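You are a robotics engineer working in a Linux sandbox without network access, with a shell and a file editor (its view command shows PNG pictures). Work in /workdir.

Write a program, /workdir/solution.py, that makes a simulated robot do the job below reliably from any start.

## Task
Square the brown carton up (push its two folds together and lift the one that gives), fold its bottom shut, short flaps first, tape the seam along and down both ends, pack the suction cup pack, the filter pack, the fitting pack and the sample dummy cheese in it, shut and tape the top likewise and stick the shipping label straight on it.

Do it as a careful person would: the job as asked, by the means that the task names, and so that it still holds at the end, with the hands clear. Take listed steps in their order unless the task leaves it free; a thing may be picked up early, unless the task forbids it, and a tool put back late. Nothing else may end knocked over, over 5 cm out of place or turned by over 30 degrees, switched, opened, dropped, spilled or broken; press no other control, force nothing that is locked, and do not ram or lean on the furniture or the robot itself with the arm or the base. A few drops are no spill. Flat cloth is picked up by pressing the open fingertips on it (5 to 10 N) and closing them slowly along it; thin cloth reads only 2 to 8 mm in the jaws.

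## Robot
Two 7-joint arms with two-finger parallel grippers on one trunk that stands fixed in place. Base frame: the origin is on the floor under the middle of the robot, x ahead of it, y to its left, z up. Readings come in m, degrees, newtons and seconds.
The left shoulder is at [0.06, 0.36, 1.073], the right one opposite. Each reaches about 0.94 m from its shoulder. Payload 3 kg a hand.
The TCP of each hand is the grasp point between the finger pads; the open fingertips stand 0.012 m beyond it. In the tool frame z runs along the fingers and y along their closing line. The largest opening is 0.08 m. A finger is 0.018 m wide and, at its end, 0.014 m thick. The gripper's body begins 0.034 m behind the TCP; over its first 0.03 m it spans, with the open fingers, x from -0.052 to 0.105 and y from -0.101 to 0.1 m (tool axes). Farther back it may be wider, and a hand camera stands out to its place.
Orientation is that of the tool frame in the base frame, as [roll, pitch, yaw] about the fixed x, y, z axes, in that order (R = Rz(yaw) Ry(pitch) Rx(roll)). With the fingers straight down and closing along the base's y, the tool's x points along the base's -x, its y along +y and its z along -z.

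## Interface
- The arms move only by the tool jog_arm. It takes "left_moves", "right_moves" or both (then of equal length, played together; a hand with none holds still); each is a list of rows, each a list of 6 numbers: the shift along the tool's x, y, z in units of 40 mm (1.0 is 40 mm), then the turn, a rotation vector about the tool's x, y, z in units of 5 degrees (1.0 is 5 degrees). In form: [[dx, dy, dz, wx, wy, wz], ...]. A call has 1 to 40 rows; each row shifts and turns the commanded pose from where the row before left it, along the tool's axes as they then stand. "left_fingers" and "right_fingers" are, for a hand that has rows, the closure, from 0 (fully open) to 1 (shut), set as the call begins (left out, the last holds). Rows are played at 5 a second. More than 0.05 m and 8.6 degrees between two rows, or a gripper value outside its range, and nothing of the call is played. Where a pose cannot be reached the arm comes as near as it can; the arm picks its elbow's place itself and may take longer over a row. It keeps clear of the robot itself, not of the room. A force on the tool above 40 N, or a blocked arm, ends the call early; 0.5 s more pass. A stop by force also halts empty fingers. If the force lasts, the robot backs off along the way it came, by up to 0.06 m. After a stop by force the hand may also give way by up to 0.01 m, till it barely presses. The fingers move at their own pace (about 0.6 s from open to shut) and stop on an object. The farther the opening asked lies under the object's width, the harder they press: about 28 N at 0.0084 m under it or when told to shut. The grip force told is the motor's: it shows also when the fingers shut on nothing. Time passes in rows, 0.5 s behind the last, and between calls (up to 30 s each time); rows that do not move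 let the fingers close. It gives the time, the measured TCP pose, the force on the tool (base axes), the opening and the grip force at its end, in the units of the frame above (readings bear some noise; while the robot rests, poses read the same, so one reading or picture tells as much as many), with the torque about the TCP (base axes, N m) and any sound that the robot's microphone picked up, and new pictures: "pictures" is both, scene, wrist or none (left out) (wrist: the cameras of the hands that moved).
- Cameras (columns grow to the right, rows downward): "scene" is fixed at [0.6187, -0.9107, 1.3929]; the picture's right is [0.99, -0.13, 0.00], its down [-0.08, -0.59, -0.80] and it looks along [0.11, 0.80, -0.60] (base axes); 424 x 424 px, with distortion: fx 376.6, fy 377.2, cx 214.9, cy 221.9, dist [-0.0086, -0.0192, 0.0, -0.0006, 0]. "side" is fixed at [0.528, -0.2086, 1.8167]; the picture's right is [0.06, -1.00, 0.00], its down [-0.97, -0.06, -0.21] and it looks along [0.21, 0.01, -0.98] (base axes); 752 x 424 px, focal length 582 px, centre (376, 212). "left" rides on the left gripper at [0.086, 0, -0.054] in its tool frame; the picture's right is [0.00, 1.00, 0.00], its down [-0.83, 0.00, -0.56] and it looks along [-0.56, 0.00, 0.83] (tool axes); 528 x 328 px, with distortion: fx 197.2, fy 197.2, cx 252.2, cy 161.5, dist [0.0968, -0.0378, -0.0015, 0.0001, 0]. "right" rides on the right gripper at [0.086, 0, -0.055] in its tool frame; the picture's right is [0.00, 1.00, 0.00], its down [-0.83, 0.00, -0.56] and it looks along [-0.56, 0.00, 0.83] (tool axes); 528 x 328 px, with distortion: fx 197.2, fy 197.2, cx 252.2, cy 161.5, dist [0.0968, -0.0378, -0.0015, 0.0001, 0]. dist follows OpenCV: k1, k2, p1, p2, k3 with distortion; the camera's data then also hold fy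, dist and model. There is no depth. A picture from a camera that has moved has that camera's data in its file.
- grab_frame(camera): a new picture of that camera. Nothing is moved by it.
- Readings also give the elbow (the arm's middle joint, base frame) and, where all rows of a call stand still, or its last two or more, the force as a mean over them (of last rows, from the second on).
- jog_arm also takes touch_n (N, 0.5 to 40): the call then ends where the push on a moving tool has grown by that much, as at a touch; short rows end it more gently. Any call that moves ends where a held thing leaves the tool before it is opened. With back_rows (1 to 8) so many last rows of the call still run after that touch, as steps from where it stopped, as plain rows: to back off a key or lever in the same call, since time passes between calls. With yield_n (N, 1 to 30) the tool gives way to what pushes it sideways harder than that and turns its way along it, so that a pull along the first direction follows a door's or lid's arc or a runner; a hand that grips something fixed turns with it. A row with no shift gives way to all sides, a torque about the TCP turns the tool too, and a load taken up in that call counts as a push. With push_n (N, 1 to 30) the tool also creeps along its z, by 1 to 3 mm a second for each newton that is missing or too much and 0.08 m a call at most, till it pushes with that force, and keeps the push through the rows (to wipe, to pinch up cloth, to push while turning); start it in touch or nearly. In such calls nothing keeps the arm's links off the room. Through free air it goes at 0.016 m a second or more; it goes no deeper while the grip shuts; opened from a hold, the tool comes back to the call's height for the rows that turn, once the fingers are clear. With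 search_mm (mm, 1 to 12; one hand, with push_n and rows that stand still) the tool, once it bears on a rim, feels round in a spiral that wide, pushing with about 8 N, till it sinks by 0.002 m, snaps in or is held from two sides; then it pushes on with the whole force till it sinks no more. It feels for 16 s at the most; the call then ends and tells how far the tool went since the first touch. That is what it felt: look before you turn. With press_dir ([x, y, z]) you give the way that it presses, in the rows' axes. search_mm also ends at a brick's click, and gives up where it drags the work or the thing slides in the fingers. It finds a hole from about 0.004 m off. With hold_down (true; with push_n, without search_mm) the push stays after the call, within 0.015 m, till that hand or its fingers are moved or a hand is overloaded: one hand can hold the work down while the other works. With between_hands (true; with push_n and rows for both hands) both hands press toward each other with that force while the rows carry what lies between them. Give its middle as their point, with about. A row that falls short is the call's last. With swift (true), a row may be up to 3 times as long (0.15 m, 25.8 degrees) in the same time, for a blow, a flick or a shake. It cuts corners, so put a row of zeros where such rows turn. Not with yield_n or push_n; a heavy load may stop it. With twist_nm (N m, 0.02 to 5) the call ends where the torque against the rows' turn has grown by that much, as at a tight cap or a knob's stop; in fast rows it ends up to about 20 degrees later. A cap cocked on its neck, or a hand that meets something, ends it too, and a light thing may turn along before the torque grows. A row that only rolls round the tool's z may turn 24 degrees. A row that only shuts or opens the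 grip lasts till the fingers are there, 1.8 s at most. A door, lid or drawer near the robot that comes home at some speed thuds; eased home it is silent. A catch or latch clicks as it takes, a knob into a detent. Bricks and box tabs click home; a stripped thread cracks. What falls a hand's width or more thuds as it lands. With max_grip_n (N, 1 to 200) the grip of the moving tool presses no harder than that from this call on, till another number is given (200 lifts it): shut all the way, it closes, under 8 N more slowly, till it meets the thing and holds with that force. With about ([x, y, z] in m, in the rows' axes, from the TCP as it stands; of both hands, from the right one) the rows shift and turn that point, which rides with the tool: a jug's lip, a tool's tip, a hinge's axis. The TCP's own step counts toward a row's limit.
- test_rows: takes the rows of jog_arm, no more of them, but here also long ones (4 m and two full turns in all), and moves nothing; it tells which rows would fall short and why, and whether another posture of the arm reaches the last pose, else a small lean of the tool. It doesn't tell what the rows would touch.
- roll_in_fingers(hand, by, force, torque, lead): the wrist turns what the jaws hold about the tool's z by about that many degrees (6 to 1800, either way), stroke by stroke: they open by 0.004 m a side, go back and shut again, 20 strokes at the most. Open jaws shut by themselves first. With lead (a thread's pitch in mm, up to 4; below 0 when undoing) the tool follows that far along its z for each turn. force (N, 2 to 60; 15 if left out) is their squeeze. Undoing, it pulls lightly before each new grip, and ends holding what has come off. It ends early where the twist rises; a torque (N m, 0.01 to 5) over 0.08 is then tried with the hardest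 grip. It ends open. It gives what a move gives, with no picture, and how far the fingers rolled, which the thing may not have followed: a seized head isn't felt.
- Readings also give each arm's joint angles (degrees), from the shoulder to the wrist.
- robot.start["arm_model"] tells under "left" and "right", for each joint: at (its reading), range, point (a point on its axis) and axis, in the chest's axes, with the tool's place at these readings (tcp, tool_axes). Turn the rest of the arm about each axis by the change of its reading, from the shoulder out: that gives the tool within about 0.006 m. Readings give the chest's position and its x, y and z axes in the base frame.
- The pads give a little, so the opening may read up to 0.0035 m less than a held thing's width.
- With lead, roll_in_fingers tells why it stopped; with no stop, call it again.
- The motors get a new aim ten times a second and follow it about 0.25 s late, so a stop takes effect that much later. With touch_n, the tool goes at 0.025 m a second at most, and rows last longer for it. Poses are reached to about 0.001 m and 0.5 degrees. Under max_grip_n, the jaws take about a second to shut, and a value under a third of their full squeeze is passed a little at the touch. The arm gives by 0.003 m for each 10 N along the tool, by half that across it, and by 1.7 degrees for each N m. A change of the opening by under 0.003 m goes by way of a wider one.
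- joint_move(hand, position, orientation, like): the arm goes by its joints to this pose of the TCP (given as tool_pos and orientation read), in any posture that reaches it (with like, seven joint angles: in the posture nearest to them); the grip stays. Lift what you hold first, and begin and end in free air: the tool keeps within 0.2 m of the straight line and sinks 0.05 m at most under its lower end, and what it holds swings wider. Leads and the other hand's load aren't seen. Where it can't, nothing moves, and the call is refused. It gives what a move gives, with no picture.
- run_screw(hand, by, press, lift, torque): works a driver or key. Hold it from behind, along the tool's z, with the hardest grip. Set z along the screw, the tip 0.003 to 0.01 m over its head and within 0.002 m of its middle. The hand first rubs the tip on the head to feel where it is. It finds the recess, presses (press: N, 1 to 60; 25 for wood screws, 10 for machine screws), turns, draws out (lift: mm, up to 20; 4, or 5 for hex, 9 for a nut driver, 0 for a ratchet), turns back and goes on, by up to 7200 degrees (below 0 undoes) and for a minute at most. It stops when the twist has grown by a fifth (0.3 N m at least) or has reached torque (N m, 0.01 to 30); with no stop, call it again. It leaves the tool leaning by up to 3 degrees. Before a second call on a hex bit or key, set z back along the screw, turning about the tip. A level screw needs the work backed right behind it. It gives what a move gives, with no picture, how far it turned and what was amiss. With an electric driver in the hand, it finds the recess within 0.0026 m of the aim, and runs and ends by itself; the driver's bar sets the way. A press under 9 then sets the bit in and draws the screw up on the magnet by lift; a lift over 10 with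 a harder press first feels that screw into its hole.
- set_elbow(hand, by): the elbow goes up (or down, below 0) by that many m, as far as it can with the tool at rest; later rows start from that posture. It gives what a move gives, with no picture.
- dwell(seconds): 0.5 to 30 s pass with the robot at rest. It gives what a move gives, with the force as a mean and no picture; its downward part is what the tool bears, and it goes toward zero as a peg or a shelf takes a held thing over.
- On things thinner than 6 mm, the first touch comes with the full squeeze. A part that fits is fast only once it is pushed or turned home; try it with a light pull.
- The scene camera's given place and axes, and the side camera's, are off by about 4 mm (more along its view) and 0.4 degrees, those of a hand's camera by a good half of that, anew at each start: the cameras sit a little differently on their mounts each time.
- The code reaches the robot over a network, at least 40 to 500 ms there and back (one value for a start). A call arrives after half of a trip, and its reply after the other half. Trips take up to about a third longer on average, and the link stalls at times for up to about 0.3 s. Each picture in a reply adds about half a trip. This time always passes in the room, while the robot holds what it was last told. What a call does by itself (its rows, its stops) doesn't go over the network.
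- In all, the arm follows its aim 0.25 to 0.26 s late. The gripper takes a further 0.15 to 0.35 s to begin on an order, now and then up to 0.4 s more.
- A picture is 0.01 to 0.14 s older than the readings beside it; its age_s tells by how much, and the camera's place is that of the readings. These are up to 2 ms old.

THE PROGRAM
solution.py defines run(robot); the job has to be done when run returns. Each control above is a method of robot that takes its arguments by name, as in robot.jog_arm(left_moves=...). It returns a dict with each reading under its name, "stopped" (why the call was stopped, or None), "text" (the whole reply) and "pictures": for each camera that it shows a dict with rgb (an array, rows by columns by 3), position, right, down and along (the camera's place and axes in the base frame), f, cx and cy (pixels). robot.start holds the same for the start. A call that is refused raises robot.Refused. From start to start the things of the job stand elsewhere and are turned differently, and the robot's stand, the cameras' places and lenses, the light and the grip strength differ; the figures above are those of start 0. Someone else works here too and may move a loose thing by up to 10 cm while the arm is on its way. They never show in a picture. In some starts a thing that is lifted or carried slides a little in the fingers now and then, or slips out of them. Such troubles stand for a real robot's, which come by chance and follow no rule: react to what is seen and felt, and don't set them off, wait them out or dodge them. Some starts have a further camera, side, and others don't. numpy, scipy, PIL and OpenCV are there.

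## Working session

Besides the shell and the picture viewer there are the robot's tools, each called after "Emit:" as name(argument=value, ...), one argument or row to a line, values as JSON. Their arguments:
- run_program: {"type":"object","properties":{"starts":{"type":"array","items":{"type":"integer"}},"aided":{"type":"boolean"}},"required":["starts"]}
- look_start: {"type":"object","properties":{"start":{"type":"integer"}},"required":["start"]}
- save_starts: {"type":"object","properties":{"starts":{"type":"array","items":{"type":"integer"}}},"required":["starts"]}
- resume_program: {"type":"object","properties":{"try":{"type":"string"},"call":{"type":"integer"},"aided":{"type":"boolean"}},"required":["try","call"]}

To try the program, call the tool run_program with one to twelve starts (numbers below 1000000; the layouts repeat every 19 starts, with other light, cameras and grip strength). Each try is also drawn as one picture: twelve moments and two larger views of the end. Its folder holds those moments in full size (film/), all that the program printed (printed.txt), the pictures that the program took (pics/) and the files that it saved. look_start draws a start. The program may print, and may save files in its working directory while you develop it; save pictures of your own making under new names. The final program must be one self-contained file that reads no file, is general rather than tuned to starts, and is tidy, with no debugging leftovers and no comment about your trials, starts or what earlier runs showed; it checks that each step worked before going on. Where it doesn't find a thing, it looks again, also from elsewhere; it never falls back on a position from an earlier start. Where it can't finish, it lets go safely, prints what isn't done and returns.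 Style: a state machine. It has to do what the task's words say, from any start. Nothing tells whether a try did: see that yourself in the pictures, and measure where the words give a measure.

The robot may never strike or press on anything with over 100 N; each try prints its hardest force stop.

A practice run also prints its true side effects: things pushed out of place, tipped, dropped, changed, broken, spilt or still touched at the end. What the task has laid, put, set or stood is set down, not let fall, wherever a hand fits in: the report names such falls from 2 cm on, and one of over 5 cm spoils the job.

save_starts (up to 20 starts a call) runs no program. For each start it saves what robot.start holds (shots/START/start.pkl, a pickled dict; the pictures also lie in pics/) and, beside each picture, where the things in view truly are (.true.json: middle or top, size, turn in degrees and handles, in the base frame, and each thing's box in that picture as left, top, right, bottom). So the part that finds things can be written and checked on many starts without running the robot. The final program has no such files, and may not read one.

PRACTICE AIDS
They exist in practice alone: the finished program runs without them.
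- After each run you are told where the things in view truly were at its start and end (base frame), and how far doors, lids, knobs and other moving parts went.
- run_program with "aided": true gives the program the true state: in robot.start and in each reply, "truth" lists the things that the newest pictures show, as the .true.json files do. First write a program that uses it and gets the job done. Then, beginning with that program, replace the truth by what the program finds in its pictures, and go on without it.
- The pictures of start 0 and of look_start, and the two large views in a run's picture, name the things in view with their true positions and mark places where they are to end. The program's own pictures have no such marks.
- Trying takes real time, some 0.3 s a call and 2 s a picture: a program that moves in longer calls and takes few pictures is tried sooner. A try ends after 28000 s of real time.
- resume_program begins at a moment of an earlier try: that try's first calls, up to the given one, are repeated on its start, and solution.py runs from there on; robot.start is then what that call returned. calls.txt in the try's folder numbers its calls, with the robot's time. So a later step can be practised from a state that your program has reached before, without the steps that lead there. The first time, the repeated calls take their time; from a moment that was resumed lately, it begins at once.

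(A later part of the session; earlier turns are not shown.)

```bash
cd /workdir; cat src/p1_arms.py
```

```text
"""Squares up a flat carton, shuts and tapes its bottom, packs it, shuts and tapes its top and labels it.

The job is a state machine (class Job). Lengths are in metres, angles in degrees, forces in newtons,
and all places are in the base frame.
"""
from collections import Counter
from typing import NamedTuple

import cv2
import numpy as np
from scipy.optimize import least_squares
from scipy.spatial.transform import Rotation

X, Y, Z = np.eye(3)
HANDS = ("left", "right")
SIDE = {"left": 1, "right": -1}
OTHER = {"left": "right", "right": "left"}
OPENING = 0.08
TIP = 0.012


class Setback(Exception):
    """A step did not work out."""


# ---------------------------------------------------------------- geometry

def sin(angle):
    return np.sin(np.radians(angle))


def cos(angle):
    return np.cos(np.radians(angle))


def norm(v):
    return float(np.linalg.norm(v))


def unit(v):
    return np.asarray(v, float) / norm(v)


def rot(axis, angle):
    return Rotation.from_rotvec(unit(axis) * np.radians(angle)).as_matrix()


def heading(angle):
    return np.array([cos(angle), sin(angle), 0.0])


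def azimuth(v):
    return np.degrees(np.arctan2(v[..., 1], v[..., 0]))


def wrap(angle, period=360.0):
    return (angle + period / 2) % period - period / 2


def at_height(p, z):
    return np.array([p[0], p[1], z], float)


def frame(z, x_hint):
    """Tool axes with the fingers along z and the camera's side (x) as near to x_hint as can be."""
    z = unit(z)
    x = unit(x_hint - z * (x_hint @ z))
    return np.column_stack([x, np.cross(z, x), z])


class Pose(NamedTuple):
    """A TCP's place and its tool axes (as columns), or a stack of them."""
    p: np.ndarray
    R: np.ndarray

    def shifted(self, d):
        return Pose(self.p + d, self.R)

    def up(self, h):
        return self.shifted(h * Z)

    def at_height(self, z):
        return Pose(at_height(self.p, z), self.R)

    def turned(self, R, about):
        return Pose(about + R @ (self.p - about), R @ self.R)

    @property
    def tip(self):
        return self.p + TIP * self.R[:, 2]


def stack(poses):
    return Pose(np.array([pose.p for pose in poses]), np.array([pose.R for pose in poses]))


def pointing(tip, way, dip):
    """Fingertips at tip, pointing along the level direction way and dipped, the camera behind or below."""
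    z = way * cos(dip) - Z * sin(dip)
    return Pose(tip - TIP * z, frame(z, -way * sin(dip) - Z * cos(dip)))


def looking(eye, target, behind):
    """The pose that puts the hand's camera at eye, aimed at target, on the hand's side named by behind."""
    along = unit(target - eye)
    up = frame(along, behind)[:, 0]
    R = frame(0.83 * along + 0.56 * up, 0.83 * up - 0.56 * along)
    return Pose(eye - R @ np.array([0.086, 0.0, -0.0545]), R)


# ---------------------------------------------------------------- arms

class Arms:
    """Moves the two arms along lists of poses and keeps their newest readings."""

    STRETCH, WRIST_OFFSET, HAND_LENGTH = 0.712, 0.088, 0.21
    ROLL_RANGE = (-209.0, 119.0)

    def __init__(self, robot):
        self.robot = robot
        self.reply = robot.start
        self.heard = []
        chest = np.array(robot.start["chest position"])
        self.shoulder = {h: chest + np.array([0.06, 0.36 * SIDE[h], 0.0]) for h in HANDS}
        self.aim = {h: self.pose(h) for h in HANDS}

    def pose(self, hand):
        R = Rotation.from_euler("xyz", self.reply[hand + "_orientation"], degrees=True).as_matrix()
        return Pose(np.array(self.reply[hand + "_tool_pos"], float), R)

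    def force(self, hand):
        return np.array(self.reply[hand + "_contact_force"], float)

    def width(self, hand):
        return self.reply[hand + "_grip_width"]

    def joints(self, hand):
        return np.array(self.reply[hand + "_joint angles"], float)

    def slack(self, hand, pose):
        """How much farther the arm could stretch in this pose."""
        z = pose.R[..., 2]
        d = pose.p - self.HAND_LENGTH * z - self.shoulder[hand]
        along = np.sum(d * z, axis=-1)
        return self.STRETCH - np.hypot(np.sqrt(np.sum(d * d, axis=-1) - along ** 2) - self.WRIST_OFFSET, along)

    def within_reach(self, hand, pose):
        """The pose, drawn in toward the shoulder if the arm would fall short of it."""
        while self.slack(hand, pose) < 0.006:
            pose = pose.shifted(0.003 * unit(self.shoulder[hand] + 0.2 * pose.R[:, 2] - pose.p))
        return pose

    def _roll(self, hand, pose):
        """About the angle that the arm's last joint takes."""
        x, z = pose.R[..., 0], pose.R[..., 2]
        spin = azimuth(x + z * x[..., 2:] / (1 - z[..., 2:]))
        middle = np.mean(self.ROLL_RANGE)
        return middle + wrap(SIDE[hand] * (spin - 180 - azimuth(pose.p - self.shoulder[hand])) - middle)

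    def roll_margin(self, hand, pose):
        roll = self._roll(hand, pose)
        return np.minimum(roll - self.ROLL_RANGE[0], self.ROLL_RANGE[1] - roll)

    @staticmethod
    def _lean(pose):
        """The rotation vector that takes fingers from straight down to this pose's direction."""
        axis = np.cross(-Z, pose.R[:, 2])
        return unit(axis) * np.arctan2(norm(axis), -pose.R[2, 2]) if norm(axis) > 1e-9 else np.zeros(3)

    def _between(self, hand, a, b, f):
        """A pose part of the way from a to b, turning the way round that the wrist allows."""
        p = a.p + (b.p - a.p) * f
        turn = Rotation.from_matrix(a.R.T @ b.R)
        if turn.magnitude() < 0.6:
            return Pose(p, a.R @ Rotation.from_rotvec(turn.as_rotvec() * f).as_matrix())
        roll = (1 - f) * self._roll(hand, a) + f * self._roll(hand, b)
        spin = SIDE[hand] * roll + 180 + azimuth(p - self.shoulder[hand])
        lean = Rotation.from_rotvec((1 - f) * self._lean(a) + f * self._lean(b)).as_matrix()
        return Pose(p, lean @ frame(-Z, heading(spin)))

    def _rows_needed(self, hand, a, b, step, turn):
        axes = [self._between(hand, a, b, f).R for f in np.linspace(0, 1, 9)]
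        angle = 8 * max(np.degrees(Rotation.from_matrix(r.T @ s).magnitude()) for r, s in zip(axes, axes[1:]))
        return max(1, int(np.ceil(max(norm(b.p - a.p) / step, angle / turn) - 0.02)))

    @staticmethod
    def _rows(start, poses):
        rows = []
        for a, b in zip([start] + poses, poses):
            turn = np.degrees(Rotation.from_matrix(a.R.T @ b.R).as_rotvec())
            rows.append([float(v) for v in (*(a.R.T @ (b.p - a.p) / 0.04), *(turn / 5))])
        return rows

    def _take(self, reply):
        self.reply = reply
        for line in reply["text"].splitlines():
            if line.startswith("heard:"):
                self.heard += [sound.strip() for sound in line[6:].split(",")]

    def move(self, left=None, right=None, step=0.035, turn=7.5, lf=None, rf=None, **options):
        """Moves through the given poses, both hands in step. True if a touch that was asked for ended it."""
        ways = {h: [w] if isinstance(w, Pose) else list(w) for h, w in zip(HANDS, (left, right)) if w is not None}
        paths = {h: [self.aim[h]] for h in ways}
        for i in range(max(len(w) for w in ways.values())):
            legs = {h: (paths[h][-1], w[min(i, len(w) - 1)]) for h, w in ways.items()}
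            count = max(self._rows_needed(h, *leg, step, turn) for h, leg in legs.items())
            for h, leg in legs.items():
                paths[h] += [self._between(h, *leg, j / count) for j in range(1, count + 1)]
        for hand, closure in zip(HANDS, (lf, rf)):
            if closure is not None:
                options[hand + "_fingers"] = float(closure)
        for first in range(1, len(next(iter(paths.values()))), 40):
            part = {h: path[first:first + 40] for h, path in paths.items()}
            rows = {h + "_moves": self._rows(self.aim[h], poses) for h, poses in part.items()}
            self._take(self.robot.jog_arm(**rows, **options))
            stopped, short = self.reply["stopped"], "out of reach" in self.reply["text"]
            for h, poses in part.items():
                adrift = stopped or short or "push_n" in options or norm(self.force(h)) < 2
                self.aim[h] = self.pose(h) if adrift else poses[-1]
            if stopped and "touch_n" in options and "as was asked" in stopped:
                return True
            if stopped or short:
                raise Setback(stopped or "a pose was out of reach")
        return False

    def go(self, hand, way, closure=None, **options):
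        return self.move(**{hand: way, hand[0] + "f": closure}, **options)

    def true_up(self, *hands):
        """Lets the next move start from the measured pose, which takes out what the arm was off by."""
        for hand in hands:
            self.aim[hand] = self.pose(hand)

    def grip(self, hand, closure, **options):
        self.go(hand, [self.aim[hand]] * 4, closure, **options)
        return self.width(hand)

    def press(self, hand, force, rows=8, toward=-Z, to=None, **options):
        """Presses with this force, standing still or moving on to the given poses."""
        way = [float(v) for v in self.aim[hand].R.T @ toward]
        self.go(hand, to or [self.aim[hand]] * rows, push_n=force, press_dir=way, **options)

    def wound(self, hand):
        q = self.joints(hand)
        return q[1] < 0 or abs(q[0]) > 70 or abs(q[2]) > 70 or abs(q[4]) > 100

    def swing_to(self, hand, pose):
        """Goes to a pose by the joints, into the posture with the elbow up and nothing wound."""
        first = -SIDE[hand] * azimuth(pose.p - self.shoulder[hand])
        like = [float(first), 25.0, 0.0, 95.0, 0.0, 55.0, float(self._roll(hand, pose))]
        orientation = Rotation.from_matrix(pose.R).as_euler("xyz", degrees=True)
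        self._take(self.robot.joint_move(hand=hand, position=[float(v) for v in pose.p],
                                         orientation=[float(v) for v in orientation], like=like))
        self.aim[hand] = self.pose(hand)
        if self.reply["stopped"]:
            raise Setback(self.reply["stopped"])

    def wait(self, seconds):
        self._take(self.robot.dwell(seconds=seconds))
```

```bash
cd /workdir; cat src/p6_job.py
```

```text
# ---------------------------------------------------------------- poses at the carton and with the tape gun
# A standing carton is a Place at the height of its long flaps' hinges, heading along its seam.

def on_flap(hinge, inward, fold, r, way, dip, face=1):
    """Fingertips on a flap's outer (1) or inner (-1) face, r from its hinge, when it is folded in by fold."""
    normal = face * (Z * sin(fold) - inward * cos(fold))
    pose = pointing(hinge + r * (inward * sin(fold) + Z * cos(fold)), way, dip)
    return pose.shifted(normal * (0.002 + 0.009 * abs(normal @ pose.R[:, 0])))


def on_long_flap(box, hand, a, fold, r, dip, face=1):
    inward = -SIDE[hand] * box.across
    return on_flap(box.at(a, SIDE[hand] * 0.076), inward, fold, r, inward, dip, face)


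def on_short_flap(box, hand, fold, r, dip):
    """The left hand works on the near short flap and the right one on the far one."""
    inward = SIDE[hand] * box.along
    return on_flap(box.at(-SIDE[hand] * 0.103, 0, -0.004), inward, fold, r, box.along, dip)


def on_wall(box, hand, half, dip, roll=0.0):
    """Open fingertips on the middle of a long wall, the carton being rolled about the line between the hands."""
    middle, inward = box.at(0, 0, -0.047), -SIDE[hand] * box.across
    pose = pointing(middle - inward * (half + 0.009 * abs(sin(dip))), inward, dip)
    return pose.turned(rot(box.across, roll), middle)


def on_handle(middle, to_head, side, tilt):
    """The hand on the gun's handle, coming from that side of the gun and tilted toward its head."""
    return Pose(middle + 0.035 * to_head, frame(to_head * sin(tilt) - side * cos(tilt), -to_head))


def on_gun(roller, way, lean, tilt, length):
    """The hand that holds the gun's roller at this place, the gun leaning ahead in the way it is drawn."""
    to_head, to_roll = -Z * cos(lean) - way * sin(lean), Z * sin(lean) - way * cos(lean)
    return on_handle(roller - length * to_head + 0.033 * to_roll, to_head, np.cross(to_head, to_roll), tilt)


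# ---------------------------------------------------------------- the job

class Job:
    """The state machine. Each state does one step, checks it and returns the next state."""

    TABLE_GUESS = 0.74
    WIDTH = 0.153
    RIM = {False: 0.172, True: 0.098}
    BERTHS = ((1, 0.036), (-1, 0.04), (-1, 0.068), (1, 0.072))
    HOME = {"left": pointing(np.array([0.66, 0.16, 1.07]), X, 105),
            "right": pointing(np.array([0.66, -0.6, 1.07]), X, 105)}

    def __init__(self, robot):
        self.robot, self.arms = robot, Arms(robot)
        self.table, self.mount, self.wood = self.TABLE_GUESS, {}, {}
        self.cruise = 1.08
        self.site = self.spot = self.sheet_spot = self.box = None
        self.upright = self.overbent = False
        self.held = None
        self.tries = Counter()
        self.undone = ["square the carton up", "shut and tape its bottom", *("pack the " + i.name for i in ITEMS),
                       "shut and tape its top", "stick the label on", "put the tape gun back"]

    def run(self):
        state = self.survey
        while state:
            self.tries[state.__name__] += 1
            try:
                state = state()
            except (Setback, self.robot.Refused) as setback:
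                print(f"{state.__name__}: {setback}")
                state = self.recover(state)
        print("Not done: " + "; ".join(self.undone) if self.undone else "The job is done.")

    def done(self, step):
        self.undone = [other for other in self.undone if other != step]

    def recover(self, state):
        return None

    # ------------------------------------------------------------ moving about and looking

    def travel(self, lf=None, rf=None, **goals):
        """Takes hands up, across above everything on the table and down to these poses."""
        arms, ways = self.arms, {}
        for hand, goal in goals.items():
            over = [pose.at_height(max(pose.p[2], self.cruise)) for pose in (arms.aim[hand], goal)]
            ways[hand] = [arms.within_reach(hand, pose) for pose in over] + [goal]
        arms.move(**ways, lf=lf, rf=rf)
        arms.true_up(*goals)

    def go_home(self, *hands):
        """Takes empty hands to the sides, and out of a wound posture."""
        arms = self.arms
        away = [hand for hand in hands if norm(arms.aim[hand].p - self.HOME[hand].p) > 0.01]
        if away:
            self.travel(**{hand: self.HOME[hand] for hand in away})
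        for hand in hands:
            if arms.wound(hand):
                arms.swing_to(hand, self.HOME[hand])

    def reach_in(self, force=6, **goals):
        """The last bit of an approach, which nothing may stop."""
        if self.arms.move(**goals, touch_n=force, step=0.005):
            raise Setback("a hand met something on its way in")

    def look(self, hand):
        """A picture from a hand's camera. The first one, with the fingers open, also calibrates it."""
        picture, tool = self.robot.grab_frame(camera=hand)["pictures"][hand], self.arms.pose(hand)
        if hand not in self.mount:
            self.mount[hand] = Shot(picture, tool).find_mount(Shot(self.robot.start["pictures"][hand], tool))
            self.wood[hand] = Shot(picture, tool).wood(self.table)
        return Shot(picture, tool, self.mount[hand]).balance(self.wood[hand])

    def look_from(self, hand, x, y, z=1.07):
        pose = self.arms.within_reach(hand, pointing(np.array([x, y, z]), X, 105))
        self.travel(**{hand: pose, hand[0] + "f": 0})
        return self.look(hand)

    def search(self, name, find, views, shots=()):
        """What find sees in these pictures, or else from one of these views (hand, x, y)."""
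        found = find(shots) if shots else None
        for hand, x, y in views:
            if found is None:
                self.go_home(OTHER[hand])
                found = find([self.look_from(hand, x, y)])
        if found is None:
            raise Setback(f"the {name} is not to be seen")
        return found

    def on_table(self, x, y):
        return np.array([x, y, self.table])

    def see_item(self, item, shots=()):
        return self.search(item.name, lambda s: item.pattern.find(s, self.on_table(0.72, 0.05), (0.22, 0.33)),
                           [("left", 0.66, 0.16), ("left", 0.74, 0.05), ("right", 0.7, -0.1), ("left", 0.6, 0.28),
                            ("right", 0.66, -0.35)], shots)

    def see_sheet(self, shots=()):
        return self.search("flat carton", lambda s: FLAT_CARTON.find(s, self.on_table(0.72, -0.3), (0.16, 0.2)),
                           [("right", 0.66, -0.28), ("right", 0.72, -0.36), ("right", 0.6, -0.2)], shots)

    def see_gun(self, shots=()):
        return self.search("tape gun", lambda s: find_gun(s, self.on_table(0.78, -0.6), (0.2, 0.24)),
                           [("right", 0.66, -0.6), ("right", 0.72, -0.52), ("right", 0.68, -0.7)], shots)

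    def see_label(self, shots=()):
        return self.search("label", lambda s: LABEL.find(s, self.on_table(0.88, 0.05), (0.13, 0.25)),
                           [("left", 0.74, 0.1), ("right", 0.74, -0.1), ("left", 0.74, 0.22)], shots)

    # ------------------------------------------------------------ making room

    def survey(self):
        arms = self.arms
        arms.move(**{hand: arms.aim[hand].at_height(self.cruise) for hand in HANDS}, lf=0, rf=0)
        for hand in reversed(HANDS):
            arms.swing_to(hand, self.HOME[hand])
        left, right = self.look("left"), self.look("right")
        middle = self.look_from("right", 0.66, -0.25)
        sheet = self.see_sheet([middle])
        self.feel_table(sheet)
        items = {item: self.see_item(item, [left, middle]) for item in ITEMS}
        self.site = Site(arms, self.table, [left, middle, right], items, sheet._replace(p=at_height(sheet.p, self.table)),
                         self.see_gun([right]), self.see_label([left, middle]))
        self.spot, self.sheet_spot = self.site.work_spot(), self.site.squaring_spot()
        self.cruise = self.table + 0.2
        return self.clear_room

    def feel_table(self, sheet):
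        """Finds the table's height by touching the flat carton."""
        pose = pointing(sheet.at(0, 0, 0.013), sheet.across, 90)
        self.travel(right=self.arms.within_reach("right", pose.up(0.03)))
        if not self.arms.go("right", self.arms.aim["right"].up(-0.06), touch_n=3, step=0.005):
            raise Setback("the table is not to be felt")
        self.table = self.arms.pose("right").tip[2] - 0.013
        self.arms.go("right", self.arms.aim["right"].up(0.1))

    def clear_room(self):
        """Moves one item that is in the way of the carton, or that the carton would shut in."""
        site = self.site
        sweep = [block(place, (-0.19, 0.19), (-0.134, 0.134), 2) for place in site.slide_route(self.sheet_spot)[1:]]
        zone = site.work_zone(self.spot, self.sheet_spot) + sweep
        in_way = [item for item, place in site.items.items()
                  if min(solid.gap(footprint(place, *item.spans)).min() for solid in zone) < -0.004]
        box = site.open_box(self.spot)
        shut_in = [item for item in ITEMS if item not in in_way and not (site.pinches(item, box) or site.slide(item, box, box))]
        plans = (lambda item: site.carry(item, self.spot, zone + site.sheet(), site.sheet(), False),
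                 lambda item: site.slide(item, site.sheet(), site.sheet()))
        for plan in plans if self.tries["clear_room"] < 14 else ():
            for item in in_way + shut_in:
                move = plan(item)
                if move:
                    self.shift_item(item, *move)
                    return self.clear_room
        if in_way:
            raise Setback(f"the {in_way[0].name} can't be moved out of the way")
        return self.lay_straight

    def hover(self, item, grip):
        """Looks at an item from just above a grip. Gives the grip put right, or None if the item has moved."""
        hand, old = grip.hand, self.site.items[item]
        self.go_home(OTHER[hand])
        self.travel(**{hand: grip.pose.up(0.09), hand[0] + "f": 0})
        new = item.pattern.find([self.look(hand)], old.p, (0.13, 0.13)) or self.see_item(item)
        self.site.items[item] = new
        if norm(new.p - old.p) > 0.012 or abs(wrap(new.yaw - old.yaw, 180)) > 10:
            return None
        return grip.moved(old, new)

    def pick(self, item, grip):
        arms, hand = self.arms, grip.hand
        self.travel_down(hand, grip.pose, 1 - grip.opening / OPENING)
        self.reach_in(**{hand: grip.pose})
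        self.held = item
        arms.grip(hand, 1)
        self.check_grip(hand, grip.width)
        arms.go(hand, grip.pose.up(0.06), step=0.02)
        self.check_grip(hand, grip.width)

    def travel_down(self, hand, pose, closure):
        self.arms.go(hand, [self.arms.within_reach(hand, pose.up(0.09)), pose.up(0.032)], closure, step=0.015)

    def check_grip(self, hand, width):
        if not -0.006 < self.arms.width(hand) - width < 0.004:
            raise Setback(f"the {hand} hand's jaws read {self.arms.width(hand):.3f} m instead of {width:.3f} m")

    def shift_item(self, item, grip, goal):
        """Carries or slides an item to a new place and looks where it has come to lie."""
        arms, hand = self.arms, grip.hand
        end = grip.moved(self.site.items[item], goal)
        grip = self.hover(item, grip)
        if grip is None:
            return
        if grip.width:
            self.pick(item, grip)
            self.travel(**{hand: end.pose.up(0.012)})
            self.check_grip(hand, grip.width)
            arms.go(hand, end.pose.up(-0.004), touch_n=3, step=0.004)
            arms.grip(hand, 1 - grip.opening / OPENING)
            self.held = None
        else:
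            self.travel_down(hand, grip.pose.up(-0.02), 1 - grip.opening / OPENING)
            if not arms.go(hand, grip.pose.up(-0.008), touch_n=2, step=0.004):
                raise Setback(f"the {item.name} is not to be felt")
            arms.press(hand, 5)
            arms.press(hand, 5, to=arms.aim[hand].shifted(goal.p - self.site.items[item].p), step=0.006)
        self.site.items[item] = goal
        arms.go(hand, arms.within_reach(hand, arms.aim[hand].up(0.09)), step=0.02)
        arms.grip(hand, 0)
        self.site.items[item] = item.pattern.find([self.look(hand)], goal.p, (0.13, 0.13)) or self.see_item(item)

    # ------------------------------------------------------------ squaring the carton up

    def lay_straight(self):
        """Slides the flat carton under the fingertips to where both hands get at its folds."""
        arms, site, goal = self.arms, self.site, self.sheet_spot
        self.go_home("left")
        sheet = site.carton = self.see_sheet([self.look_from("right", *site.carton.p[:2], self.table + 0.23)])
        if norm(sheet.p - goal.p) < 0.014 and abs(sheet.yaw - goal.yaw) < 3:
            return self.square_up
        if self.tries["lay_straight"] > 8:
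            raise Setback("the flat carton doesn't come to lie straight")
        pose = pointing(sheet.at(0, 0, 0.013), sheet.across, 90)
        self.travel(right=pose.up(0.012))
        if not arms.go("right", pose.up(-0.008), touch_n=3, step=0.004):
            raise Setback("the flat carton is not to be felt")
        arms.press("right", 10)
        pose = arms.aim["right"]
        way = [pose.turned(rot(Z, 1.1 * (place.yaw - sheet.yaw)), sheet.p).shifted(place.p - sheet.p)
               for place in site.slide_route(goal)]
        arms.press("right", 10, to=way, step=0.01, turn=2.5)
        arms.go("right", arms.aim["right"].up(0.05))
        site.carton = goal
        return self.lay_straight

    def square_up(self):
        """Pushes the two folds together and lifts the right one, till the carton lies open on its front wall."""
        arms, sheet = self.arms, self.site.carton
        u = sheet.along

        def axes(lean):
            return pointing(sheet.p, u, 90 - lean).R

        left, right = Pose(sheet.at(-0.196, 0, 0.015), axes(0)), Pose(sheet.at(0.202, 0, 0.017), axes(-20))
        self.travel(left=left.up(0.025), right=right.up(0.025), lf=0.4, rf=0.4)
        self.reach_in(left=left, right=right)
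        arms.press("right", 9, rows=14, toward=-u)
        arms.true_up(*HANDS)
        left, right = arms.aim["left"], arms.aim["right"]
        if abs((right.p - left.p) @ u - 0.3805) > 0.008:
            raise Setback("the fingers are not at the carton's folds")
        fold = at_height(left.p + 0.0095 * u, self.table + 0.005)
        offsets = left.R.T @ (left.p - fold), right.R.T @ (right.p - fold - 0.36 * u)

        def both(shear, lift, left_lean, right_lean, shift):
            """The carton opened by shear, standing on its lowest fold with its front wall raised by lift."""
            low = fold + (0.21 + shift) * u
            ends = low + 0.21 * (Z * sin(lift) - u * cos(lift)), low + 0.15 * (u * cos(shear - lift) + Z * sin(shear - lift))
            squeeze = 0.0015 * unit(ends[1] - ends[0])
< truncated lines 301-404 >
... missed")
        arms.move(left=arms.within_reach("left", left[-1].up(0.08)), right=right[-1].up(0.08), step=0.015)
        return self.pack if self.upright else self.fold_short_flaps

    def fold_short_flaps(self):
        """Folds both short flaps in, as far beyond level as there is room for, so that they stay down."""
        arms, (box, _) = self.arms, self.see_box()
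        stages = [(-15, 0.05, 20), (10, 0.05, 20), (35, 0.045, 20), (60, 0.04, 22), (85, 0.036, 28)]
        stages += [(98, 0.035, 34)] if self.upright else [(105, 0.033, 36), (118, 0.032, 42)]
        left = [on_short_flap(box, "left", *stage) for stage in stages]
        right = [on_short_flap(box, "right", fold, r, 90) for fold, r, _ in stages]
        self.travel(right=right[0].up(0.04), left=left[0].shifted(-0.02 * box.along), lf=0.3, rf=0.3)
        self.reach_in(left=left[0], right=right[0], force=4)
        arms.move(left, right, step=0.007, turn=4)
        arms.wait(12 if self.upright else 2)
        if min(arms.force(hand)[2] for hand in HANDS) < 1.5:
            raise Setback("a short flap was missed")
        arms.move(left=[*left[-2:2:-1], left[0]], right=[*right[-2:2:-1], right[0].up(0.03)], step=0.012)
        return self.fold_long_flaps

    def fold_long_flaps(self):
        """The right hand holds the short flaps down for the left flap; then the left hand holds both long ones."""
        arms, (box, _) = self.arms, self.see_box()
        stages = [(-66, 0.056, 48), (-40, 0.056, 44), (-20, 0.056, 40), (0, 0.056, 38), (20, 0.053, 38),
                  (40, 0.052, 38), (60, 0.05, 38), (75, 0.05, 38), (90, 0.05, 38)]
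        left = [on_long_flap(box, "left", -0.03, *stage) for stage in stages]
        right = [on_long_flap(box, "right", 0.04, *stage) for stage in stages]
        holder = pointing(box.at(0, -0.045, -0.009), box.across, 90)
        self.travel(left=left[0].shifted(0.035 * box.across), right=holder.up(0.06), lf=0.7, rf=0)
        self.reach_in(right=holder, force=18)
        if arms.force("right")[2] < 1.5:
            raise Setback("the short flaps are not under the fingers")
        self.fold_down("left", left)
        beside = right[0].shifted(-0.035 * box.across)
        arms.go("right", [holder.up(0.08), beside.up(0.08), beside], 0)
        self.fold_down("right", right)
        straddle = pointing(box.at(-0.082, 0, 0.006), box.along, 60)
        arms.go("left", [*left[-3:3:-1], left[4].up(0.06), straddle.up(0.085), straddle.up(0.004)], 0.3, step=0.018)
        arms.press("left", 15, rows=12, hold_down=True)
        if abs(arms.pose("left").tip[2] - box.p[2] - 0.006) > 0.005:
            raise Setback("the long flaps don't go down level")
        arms.go("right", right[-1].shifted(0.04 * Z - 0.03 * box.across))
        return self.take_gun

    def fold_down(self, hand, way):
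        self.arms.go(hand, way[:5], 0.7, step=0.012)
        if self.arms.go(hand, way[5:], touch_n=16, step=0.005) or self.arms.force(hand)[2] < 2:
            raise Setback(f"the {hand} flap doesn't fold down")

    # ------------------------------------------------------------ taping

    def take_gun(self):
        arms = self.arms
        gun = self.site.gun
        for _ in range(4):
            grip = on_handle(gun.at(0, 0, 0.029), gun.along, Z, 20)
            self.travel(right=arms.within_reach("right", grip.up(0.13)), rf=0)
            old, gun = gun, find_gun([self.look("right")], gun.at(0.128, 0.027), (0.13, 0.13))
            gun = gun or find_gun([self.look_from("right", 0.68, -0.6)], self.on_table(0.78, -0.6), (0.2, 0.24))
            if gun is None:
                raise Setback("the tape gun is not to be seen")
            if norm(gun.p - old.p) < 0.015:
                break
        self.gun_rest, grip = gun, on_handle(gun.at(0, 0, 0.029), gun.along, Z, 20)
        self.travel_down("right", grip, 0.3)
        self.reach_in(right=grip)
        self.held = "gun"
        arms.grip("right", 1)
        self.check_grip("right", 0.023)
        arms.go("right", [grip.up(0.03), grip.up(0.13)], step=0.012)
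        arms.true_up("right")
        self.check_grip("right", 0.023)
        return self.tape_seam

    def tape_seam(self):
        """Draws the tape up the far end, along the seam and down the near end, and cuts it there."""
        arms, box = self.arms, self.box
        tilt, length = 40.0, 0.235

        def roller(a, h, lean):
            return on_gun(box.at(a, 0, h), -box.along, lean, tilt, length)

        def touch(a, h, lean, force):
            """Goes toward this place of the roller till it touches; tells how far short of it that was."""
            if not arms.go("right", roller(a, h, lean), touch_n=force, step=0.003):
                raise Setback("the tape gun's roller has missed the carton")
            return arms.pose("right").p - roller(a, h, lean).p

        def bearing():
            arms.go("right", [arms.aim["right"]] * 3)
            return arms.force("right") - weight

        over = roller(0.06, 0.1, 12)
        lifted = arms.aim["right"].at_height(over.p[2] - 0.08)
        arms.go("right", [lifted, over.shifted(-0.12 * box.across), over, roller(0.135, 0.03, 12)], step=0.025, turn=5)
        self.look("left")
        arms.go("right", [roller(0.135, -0.05, 12)] * 4, step=0.015)
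        weight = arms.force("right")
        box = Place(box.at(touch(0.106, -0.05, 12, 3) @ box.along - 0.0135), box.yaw)
        arms.heard.clear()
        arms.go("right", [roller(0.1165, -0.05, 12)] * 3 + [roller(0.1165, -0.006, 12), roller(0.1185, 0.004, 12),
                          roller(0.117, 0.014, 12), roller(0.108, 0.018, 14), roller(0.099, 0.018, 16)], step=0.005)
        length += (touch(0.099, 0.002, 16, 3)[2] - 0.0115) / cos(16)
        h = 0.012
        for a, lean in ((0.106, 16), (0.08, 18), (0.055, 21), (0.03, 24)):
            arms.go("right", roller(a, h, lean), step=0.006, turn=3)
            h += np.clip((bearing()[2] - 6.5) / 4000, -0.0015, 0.0015)
        beside = pointing(box.at(0, 0.058, 0.004), -box.across, 55)
        lifted = arms.pose("left").up(0.04)
        arms.true_up("left")
        arms.go("left", [lifted, lifted.shifted(0.02 * Z + 0.12 * box.across - 0.03 * box.along),
                         beside.shifted(0.05 * (Z + box.across)), beside.up(0.008)])
        arms.press("left", 12, hold_down=True)
        for a, lean in ((0.005, 28), (-0.02, 33), (-0.045, 39), (-0.07, 46), (-0.09, 52), (-0.103, 55)):
            arms.go("right", roller(a, h, lean), step=0.006, turn=3)
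            h += np.clip((bearing()[2] - 6.5) / 3000, -0.002, 0.002)
        self.look("left")
        arc = [roller(-0.109 - 0.017 * sin(k), h - 0.01 + 0.017 * cos(k), 55) for k in (20, 55, 90)]
        if arms.go("right", arc + [roller(-0.127, -0.03, 55)], touch_n=12, step=0.005):
            raise Setback("the tape gun has caught on the carton's edge")
        wall = -0.106 + touch(-0.106, -0.03, 55, 2) @ box.along + 0.0018
        arms.go("right", [roller(wall, -0.03, 55)] * 2 + [roller(wall, -0.012, 55), roller(wall, -0.058, 55)], step=0.005)
        if "rip" not in arms.heard:
            raise Setback("no tape was heard to unroll")
        for lean in (48, 42, 39):
            if "snap" not in arms.heard:
                away = max(0.0265 * cos(lean) - 0.013 * sin(lean) - 0.012, 0)
                arms.go("right", [roller(wall - away, -0.058, lean)] * 2, step=0.006, turn=3, touch_n=12)
        if "snap" not in arms.heard:
            raise Setback("the tape was not heard to snap")
        self.box = box
        arms.go("right", arms.aim["right"].shifted(-0.04 * box.along), step=0.01)
        arms.true_up("left")
        arms.go("left", arms.aim["left"].shifted(0.05 * Z + 0.02 * box.across))
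        return self.return_gun

    def return_gun(self):
        arms, gun = self.arms, self.gun_rest
        rest = on_handle(gun.at(0, 0, 0.029), gun.along, Z, 40)
        lifted = arms.aim["right"].up(0.1)
        arms.go("right", [lifted, lifted.shifted(-0.25 * Y), rest.up(0.16), rest.up(0.04)], step=0.025, turn=6)
        self.check_grip("right", 0.023)
        if not arms.go("right", rest.up(-0.015), touch_n=3, step=0.004):
            raise Setback("the tape gun doesn't come down on the table")
        arms.grip("right", 0.3)
        self.held = None
        arms.go("right", arms.aim["right"].up(0.1), step=0.02)
        self.go_home(*HANDS)
        self.site.gun = self.see_gun()
        self.done("put the tape gun back")
        return self.check_tape

    def check_tape(self):
        self.see_box()
        self.done("shut and tape its top" if self.upright else "shut and tape its bottom")
        return self.take_label if self.upright else self.turn_over

    def turn_over(self):
        """Lifts the carton between both hands, turns it end over end and sets it on its taped bottom."""
        arms, box = self.arms, self.box

        def both(half, dip, roll=0.0, lift=0.0):
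            return [on_wall(box, hand, half, dip, roll).up(lift) for hand in HANDS]

        left, right = both(0.097, 40)
        self.travel(left=left, right=right, lf=0, rf=0)
        if not arms.move(*both(0.07, 40), touch_n=5, step=0.004):
            raise Setback("the carton is not between the hands")
        spans = [SIDE[hand] * (arms.pose(hand).p - pose.p) @ box.across for hand, pose in zip(HANDS, both(0, 40))]
        half = np.mean(spans) - 0.0025
        if abs(half - 0.0765) > 0.005:
            raise Setback("the hands are not on the carton's walls")
        drop = self.RIM[False] - self.RIM[True] - 0.004
        way = [both(half, 40)] * 2 + [both(half, 40 - 40 * f, 0, 0.1 * f) for f in np.linspace(0.1, 1, 10)]
        way += [both(half, 0, roll, 0.1) for roll in range(15, 181, 15)]
        way += [both(half, -32 * f, 180, 0.1 - (0.085 + drop) * f) for f in np.linspace(0.1, 1, 10)]
        self.held = "carton"
        arms.move(*zip(*way), step=0.02, turn=6)
        if (arms.force("left") - arms.force("right")) @ box.across < 2.5:
            raise Setback("the carton has slipped from between the hands")
        arms.move(*both(half, -32, 180, -drop - 0.012), touch_n=2, step=0.003)
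        self.held, self.upright = None, True
        arms.move(*([arms.aim[hand].shifted(SIDE[hand] * d * box.across) for d in (0.02, 0.04)] for hand in HANDS))
        self.cruise = self.table + 0.24
        self.box = Place(at_height(box.p, self.table + self.RIM[True]), box.yaw)
        self.go_home(*HANDS)
        self.see_box()
        return self.spread_flaps

    # ------------------------------------------------------------ packing

    def pack(self):
        """Brings the next item within the right hand's reach or, once it is, sets it into the carton."""
        arms, site = self.arms, self.site
        if not site.items:
            return self.fold_short_flaps
        if self.tries["pack"] > 30:
            raise Setback("packing makes no headway")
        item, solids = next(iter(site.items)), site.open_box(self.box)
        grip = site.packing_grip(item, self.box)
        if grip is None:
            move = site.carry(item, self.box, solids, solids, True) or site.slide(item, solids, solids)
            if move is None:
                raise Setback(f"no hand can get at the {item.name}")
            self.shift_item(item, *move)
            return self.pack
        box, _ = self.see_box()
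        grip = self.hover(item, grip)
        if grip is None:
            return self.pack
        self.pick(item, grip)
        end, top = self.BERTHS[ITEMS.index(item)]
        berth = pointing(at_height(box.at(end * 0.037), self.table + 0.008 + top - item.depth), end * box.along, 90)
        self.travel(right=berth.at_height(box.p[2] + 0.125))
        self.check_grip("right", grip.width)
        arms.go("right", berth.at_height(box.p[2] + 0.085))
        stacked = top > item.size[2]
        arms.go("right", berth.up(-0.003), touch_n=16 if stacked else 24, step=0.005)
        if arms.pose("right").p[2] - berth.p[2] > (0.012 if stacked else 0.032):
            raise Setback(f"the {item.name} doesn't go down into the carton")
        arms.grip("right", 1 - (grip.width + 0.012) / OPENING)
        self.held = None
        arms.go("right", berth.at_height(box.p[2] + 0.1), step=0.02)
        del site.items[item]
        self.done("pack the " + item.name)
        return self.pack

    # ------------------------------------------------------------ the label

    def take_label(self):
        arms, site = self.arms, self.site
        hand, moved = site.label_plan(self.box)
        if norm(moved.p - self.box.p) > 0.01:
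            self.push_aside(moved)
            return self.take_label
        self.go_home(OTHER[hand])
        label = site.label
        shot = self.look_from(hand, label.p[0] - 0.06, label.p[1], self.table + 0.22)
        site.label = self.see_label([shot])
        grip, way = site.label_grip(hand), site.label.along
        self.travel(**{hand: grip.shifted(-0.035 * way), hand[0] + "f": 0.5})
        self.reach_in(**{hand: grip}, force=4)
        self.held = "label"
        arms.go(hand, [grip] * 6, 1)
        arms.go(hand, grip.shifted(0.07 * Z - 0.04 * way), step=0.006)
        self.labeller = hand
        return self.stick_label

    def push_aside(self, goal):
        box = self.box
        self.go_home("left")
        self.travel(right=on_wall(box, "right", 0.095, 45), rf=0)
        self.arms.go("right", on_wall(goal, "right", 0.075, 45), step=0.008)
        self.arms.go("right", on_wall(goal, "right", 0.1, 45))
        self.box = goal
        self.see_box()

    def stick_label(self):
        """One hand lays the label along the seam; the other presses its far end on, then the rest."""
        arms, box, hand = self.arms, self.box, self.labeller
        presser = OTHER[hand]

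        def dab(a, h):
            return pointing(box.at(a, 0, h), -box.along, 105)

        lay = Pose(box.at(-0.052, 0, 0.036), frame(box.along - Z, SIDE[hand] * box.across))
        self.travel(**{hand: lay.up(0.03)})
        self.look(hand)
        arms.go(hand, lay, step=0.008)
        self.travel(**{presser: dab(0.042, 0.02), presser[0] + "f": 0.6})
        if not arms.go(presser, dab(0.042, -0.008), touch_n=6, step=0.003):
            raise Setback("the carton's top is not to be felt")
        arms.press(presser, 8, rows=5, hold_down=True)
        arms.grip(hand, 0.85)
        self.held = None
        arms.go(hand, lay.shifted(-0.04 * box.along), step=0.005)
        self.go_home(hand)
        arms.true_up(presser)
        for a in (0.042, 0, -0.04):
            arms.go(presser, [arms.aim[presser].at_height(box.p[2] + 0.04), dab(a, 0.014)], step=0.015)
            arms.go(presser, dab(a, -0.008), touch_n=8, step=0.003)
        arms.go(presser, arms.aim[presser].up(0.03), step=0.01)
        self.see_box()
        self.done("stick the label on")
        self.go_home(*HANDS)
        return None


def run(robot):
    Job(robot).run()
```

```bash
cd /workdir; sed -n 292,408p src/p6_job.py
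```

```text
            raise Setback("the fingers are not at the carton's folds")
        fold = at_height(left.p + 0.0095 * u, self.table + 0.005)
        offsets = left.R.T @ (left.p - fold), right.R.T @ (right.p - fold - 0.36 * u)

        def both(shear, lift, left_lean, right_lean, shift):
            """The carton opened by shear, standing on its lowest fold with its front wall raised by lift."""
            low = fold + (0.21 + shift) * u
            ends = low + 0.21 * (Z * sin(lift) - u * cos(lift)), low + 0.15 * (u * cos(shear - lift) + Z * sin(shear - lift))
            squeeze = 0.0015 * unit(ends[1] - ends[0])
            return [Pose(end + side * squeeze + axes(lean) @ offset, axes(lean))
                    for end, side, lean, offset in zip(ends, (1, -1), (left_lean, -right_lean), offsets)]

        opening = [(10, 0, 0, 20), (20, 0, 0, 16), (30, 0, 0, 12), (40, 2, 3, 10), (50, 10, 10, 10), (60, 18, 16, 12),
                   (75, 28, 22, 15), (90, 35, 28, 18), (105, 38, 34, 18), (118, 40, 40, 18)]
        easing = [(105, 38, 34, 15), (95, 30, 28, 12), (85, 18, 18, 12), (75, 6, 8, 12), (68, 0.5, 0, 12)]
        steps = [both(*row, 0.0005 * max(row[0] - 40, 0)) for row in opening] + [both(*row, 0.039) for row in easing]
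        self.held = "carton"
        for part in (steps[:5], steps[5:]):
            arms.move(*zip(*part), step=0.008, turn=3)
            if part[0] is steps[0] and (arms.force("right") - arms.force("left")) @ u < 3:
                raise Setback("the carton has slipped from between the hands")
        left, right = steps[-1]
        arms.move(left=left.shifted(-0.012 * u), right=right.shifted(0.025 * u), step=0.004)
        self.held = None
        self.cruise = self.table + 0.25
        self.lying = Place(at_height(fold + 0.144 * u, self.table), sheet.yaw)
        return self.stand_up

    def stand_up(self):
        """Takes the opened carton by its upper bottom flap and stands it on its top flaps."""
        arms, lying = self.arms, self.lying
        u, v = lying.along, lying.across
        grip = Pose(lying.at(0.002, -0.107, 0.138), rot(Z, -22) @ frame(v, -u))
        self.travel(right=self.HOME["right"], left=grip.shifted(-0.05 * v), lf=0.3)
        self.reach_in(left=grip)
        self.held = "carton"
        arms.grip("left", 1)
        self.check_card("left")
        end = self.spot.at(-0.034, 0.068)
        way = [grip.up(0.015)]
        for f in np.linspace(0.1, 1, 10):
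            tip, turn = 90 * min(f / 0.7, 1), max(f - 0.3, 0) / 0.7
            middle = grip.p + f * (end - grip.p)
            height = self.table + 0.231 * sin(tip) + 0.137 * cos(tip) + 0.015
            way.append(Pose(at_height(middle, height), rot(Z, -turn * lying.yaw) @ rot(-u, tip) @ grip.R))
        arms.go("left", way, step=0.015, turn=4)
        self.check_card("left")
        arms.go("left", way[-1].up(-0.022), touch_n=2.5, step=0.003)
        arms.grip("left", 0.5)
        self.held = None
        arms.go("left", arms.aim["left"].shifted(-0.05 * arms.aim["left"].R[:, 2]))
        self.cruise = self.table + 0.31
        self.box, self.shear = Place(self.spot.p + self.RIM[False] * Z, 0.0), -28.0
        return self.true_up

    def check_card(self, hand):
        if not 0.0015 < self.arms.width(hand) < 0.0065:
            raise Setback(f"the {hand} hand doesn't hold a flap")

    def true_up(self):
        """Pinches both long flaps and shears the standing carton till it stays square, at its spot."""
        arms, spot = self.arms, self.spot
        box, shear = self.see_box()
        if abs(shear) < 1.6 and norm((box.p - spot.p)[:2]) < 0.012 and abs(box.yaw) < 4:
            self.done("square the carton up")
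            return self.spread_flaps
        if self.tries["true_up"] > 7:
            raise Setback("the carton doesn't stay square")

        def pinches(place, skew, lift=0.0):
            half = self.WIDTH / 2 * heading(place.yaw + 90 + skew)
            left = pointing(place.at(-0.07, 0, 0.047 + lift) + half, place.along, 68)
            return left, pointing(place.at(0.075, 0, 0.047 + lift) - half, -place.along, 100)

        def sheared(skew, lift=0.005):
            return pinches(Place(at_height(spot.p, box.p[2]) - self.WIDTH / 2 * max(sin(skew), 0) * X, 0.0), skew, lift)

        left, right = pinches(box, shear)
        self.travel(left=arms.within_reach("left", left.up(0.045)), right=right.up(0.045), lf=0.55, rf=0.55)
        self.reach_in(left=left, right=right, force=3)
        self.held = "carton"
        arms.move(left=[left] * 4, right=[right] * 4, lf=1, rf=1)
        for hand in HANDS:
            self.check_card(hand)
        beyond = 44 if shear < -6 else np.clip(-4 * shear, -8, 12) if abs(shear) > 1.6 else 0
        skews = [*np.linspace(shear, beyond, 9), *np.linspace(beyond, 0, 7)]
        arms.move(*zip(pinches(box, shear, 0.005), *map(sheared, skews)), step=0.01, turn=3)
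        arms.move(*sheared(0, -0.001), step=0.003)
        arms.move(*([pose] * 4 for pose in sheared(0, -0.001)), lf=0.65, rf=0.65)
        self.held = None
        arms.move(*(arms.within_reach(hand, pose) for hand, pose in zip(HANDS, sheared(0, 0.05))), step=0.015)
        self.box, self.shear = Place(at_height(spot.p, box.p[2]), 0.0), 0.0
        return self.true_up

    def see_box(self):
        """Looks down at the standing carton: where it is and by how much it is out of square."""
        self.go_home("left")
        shot = self.look_from("right", self.box.p[0], self.box.p[1], self.box.p[2] + 0.17)
        self.box, self.shear = find_box(shot, self.box, self.shear)
        return self.box, self.shear

    # ------------------------------------------------------------ shutting the flaps

    def spread_flaps(self):
        """Bends both long flaps outward, out of the way of the hands."""
        arms, box = self.arms, self.box
        stages = ((20, 60), (-10, 62), (-40, 66), (-65, 72), (-90, 80), (-112, 85))
        left, right = ([on_long_flap(box, hand, -0.015, fold, 0.058, dip, -1) for fold, dip in stages] for hand in HANDS)
        self.travel(left=arms.within_reach("left", left[0].up(0.035)), right=right[0].up(0.035), lf=0.4, rf=0.4)
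        self.reach_in(left=left[0], right=right[0], force=4)
        arms.move(left, right, step=0.01)
        if min(arms.force(hand)[2] for hand in HANDS) < 2:
            raise Setback("a long flap was missed")
        arms.move(left=arms.within_reach("left", left[-1].up(0.08)), right=right[-1].up(0.08), step=0.015)
        return self.pack if self.upright else self.fold_short_flaps

    def fold_short_flaps(self):
```

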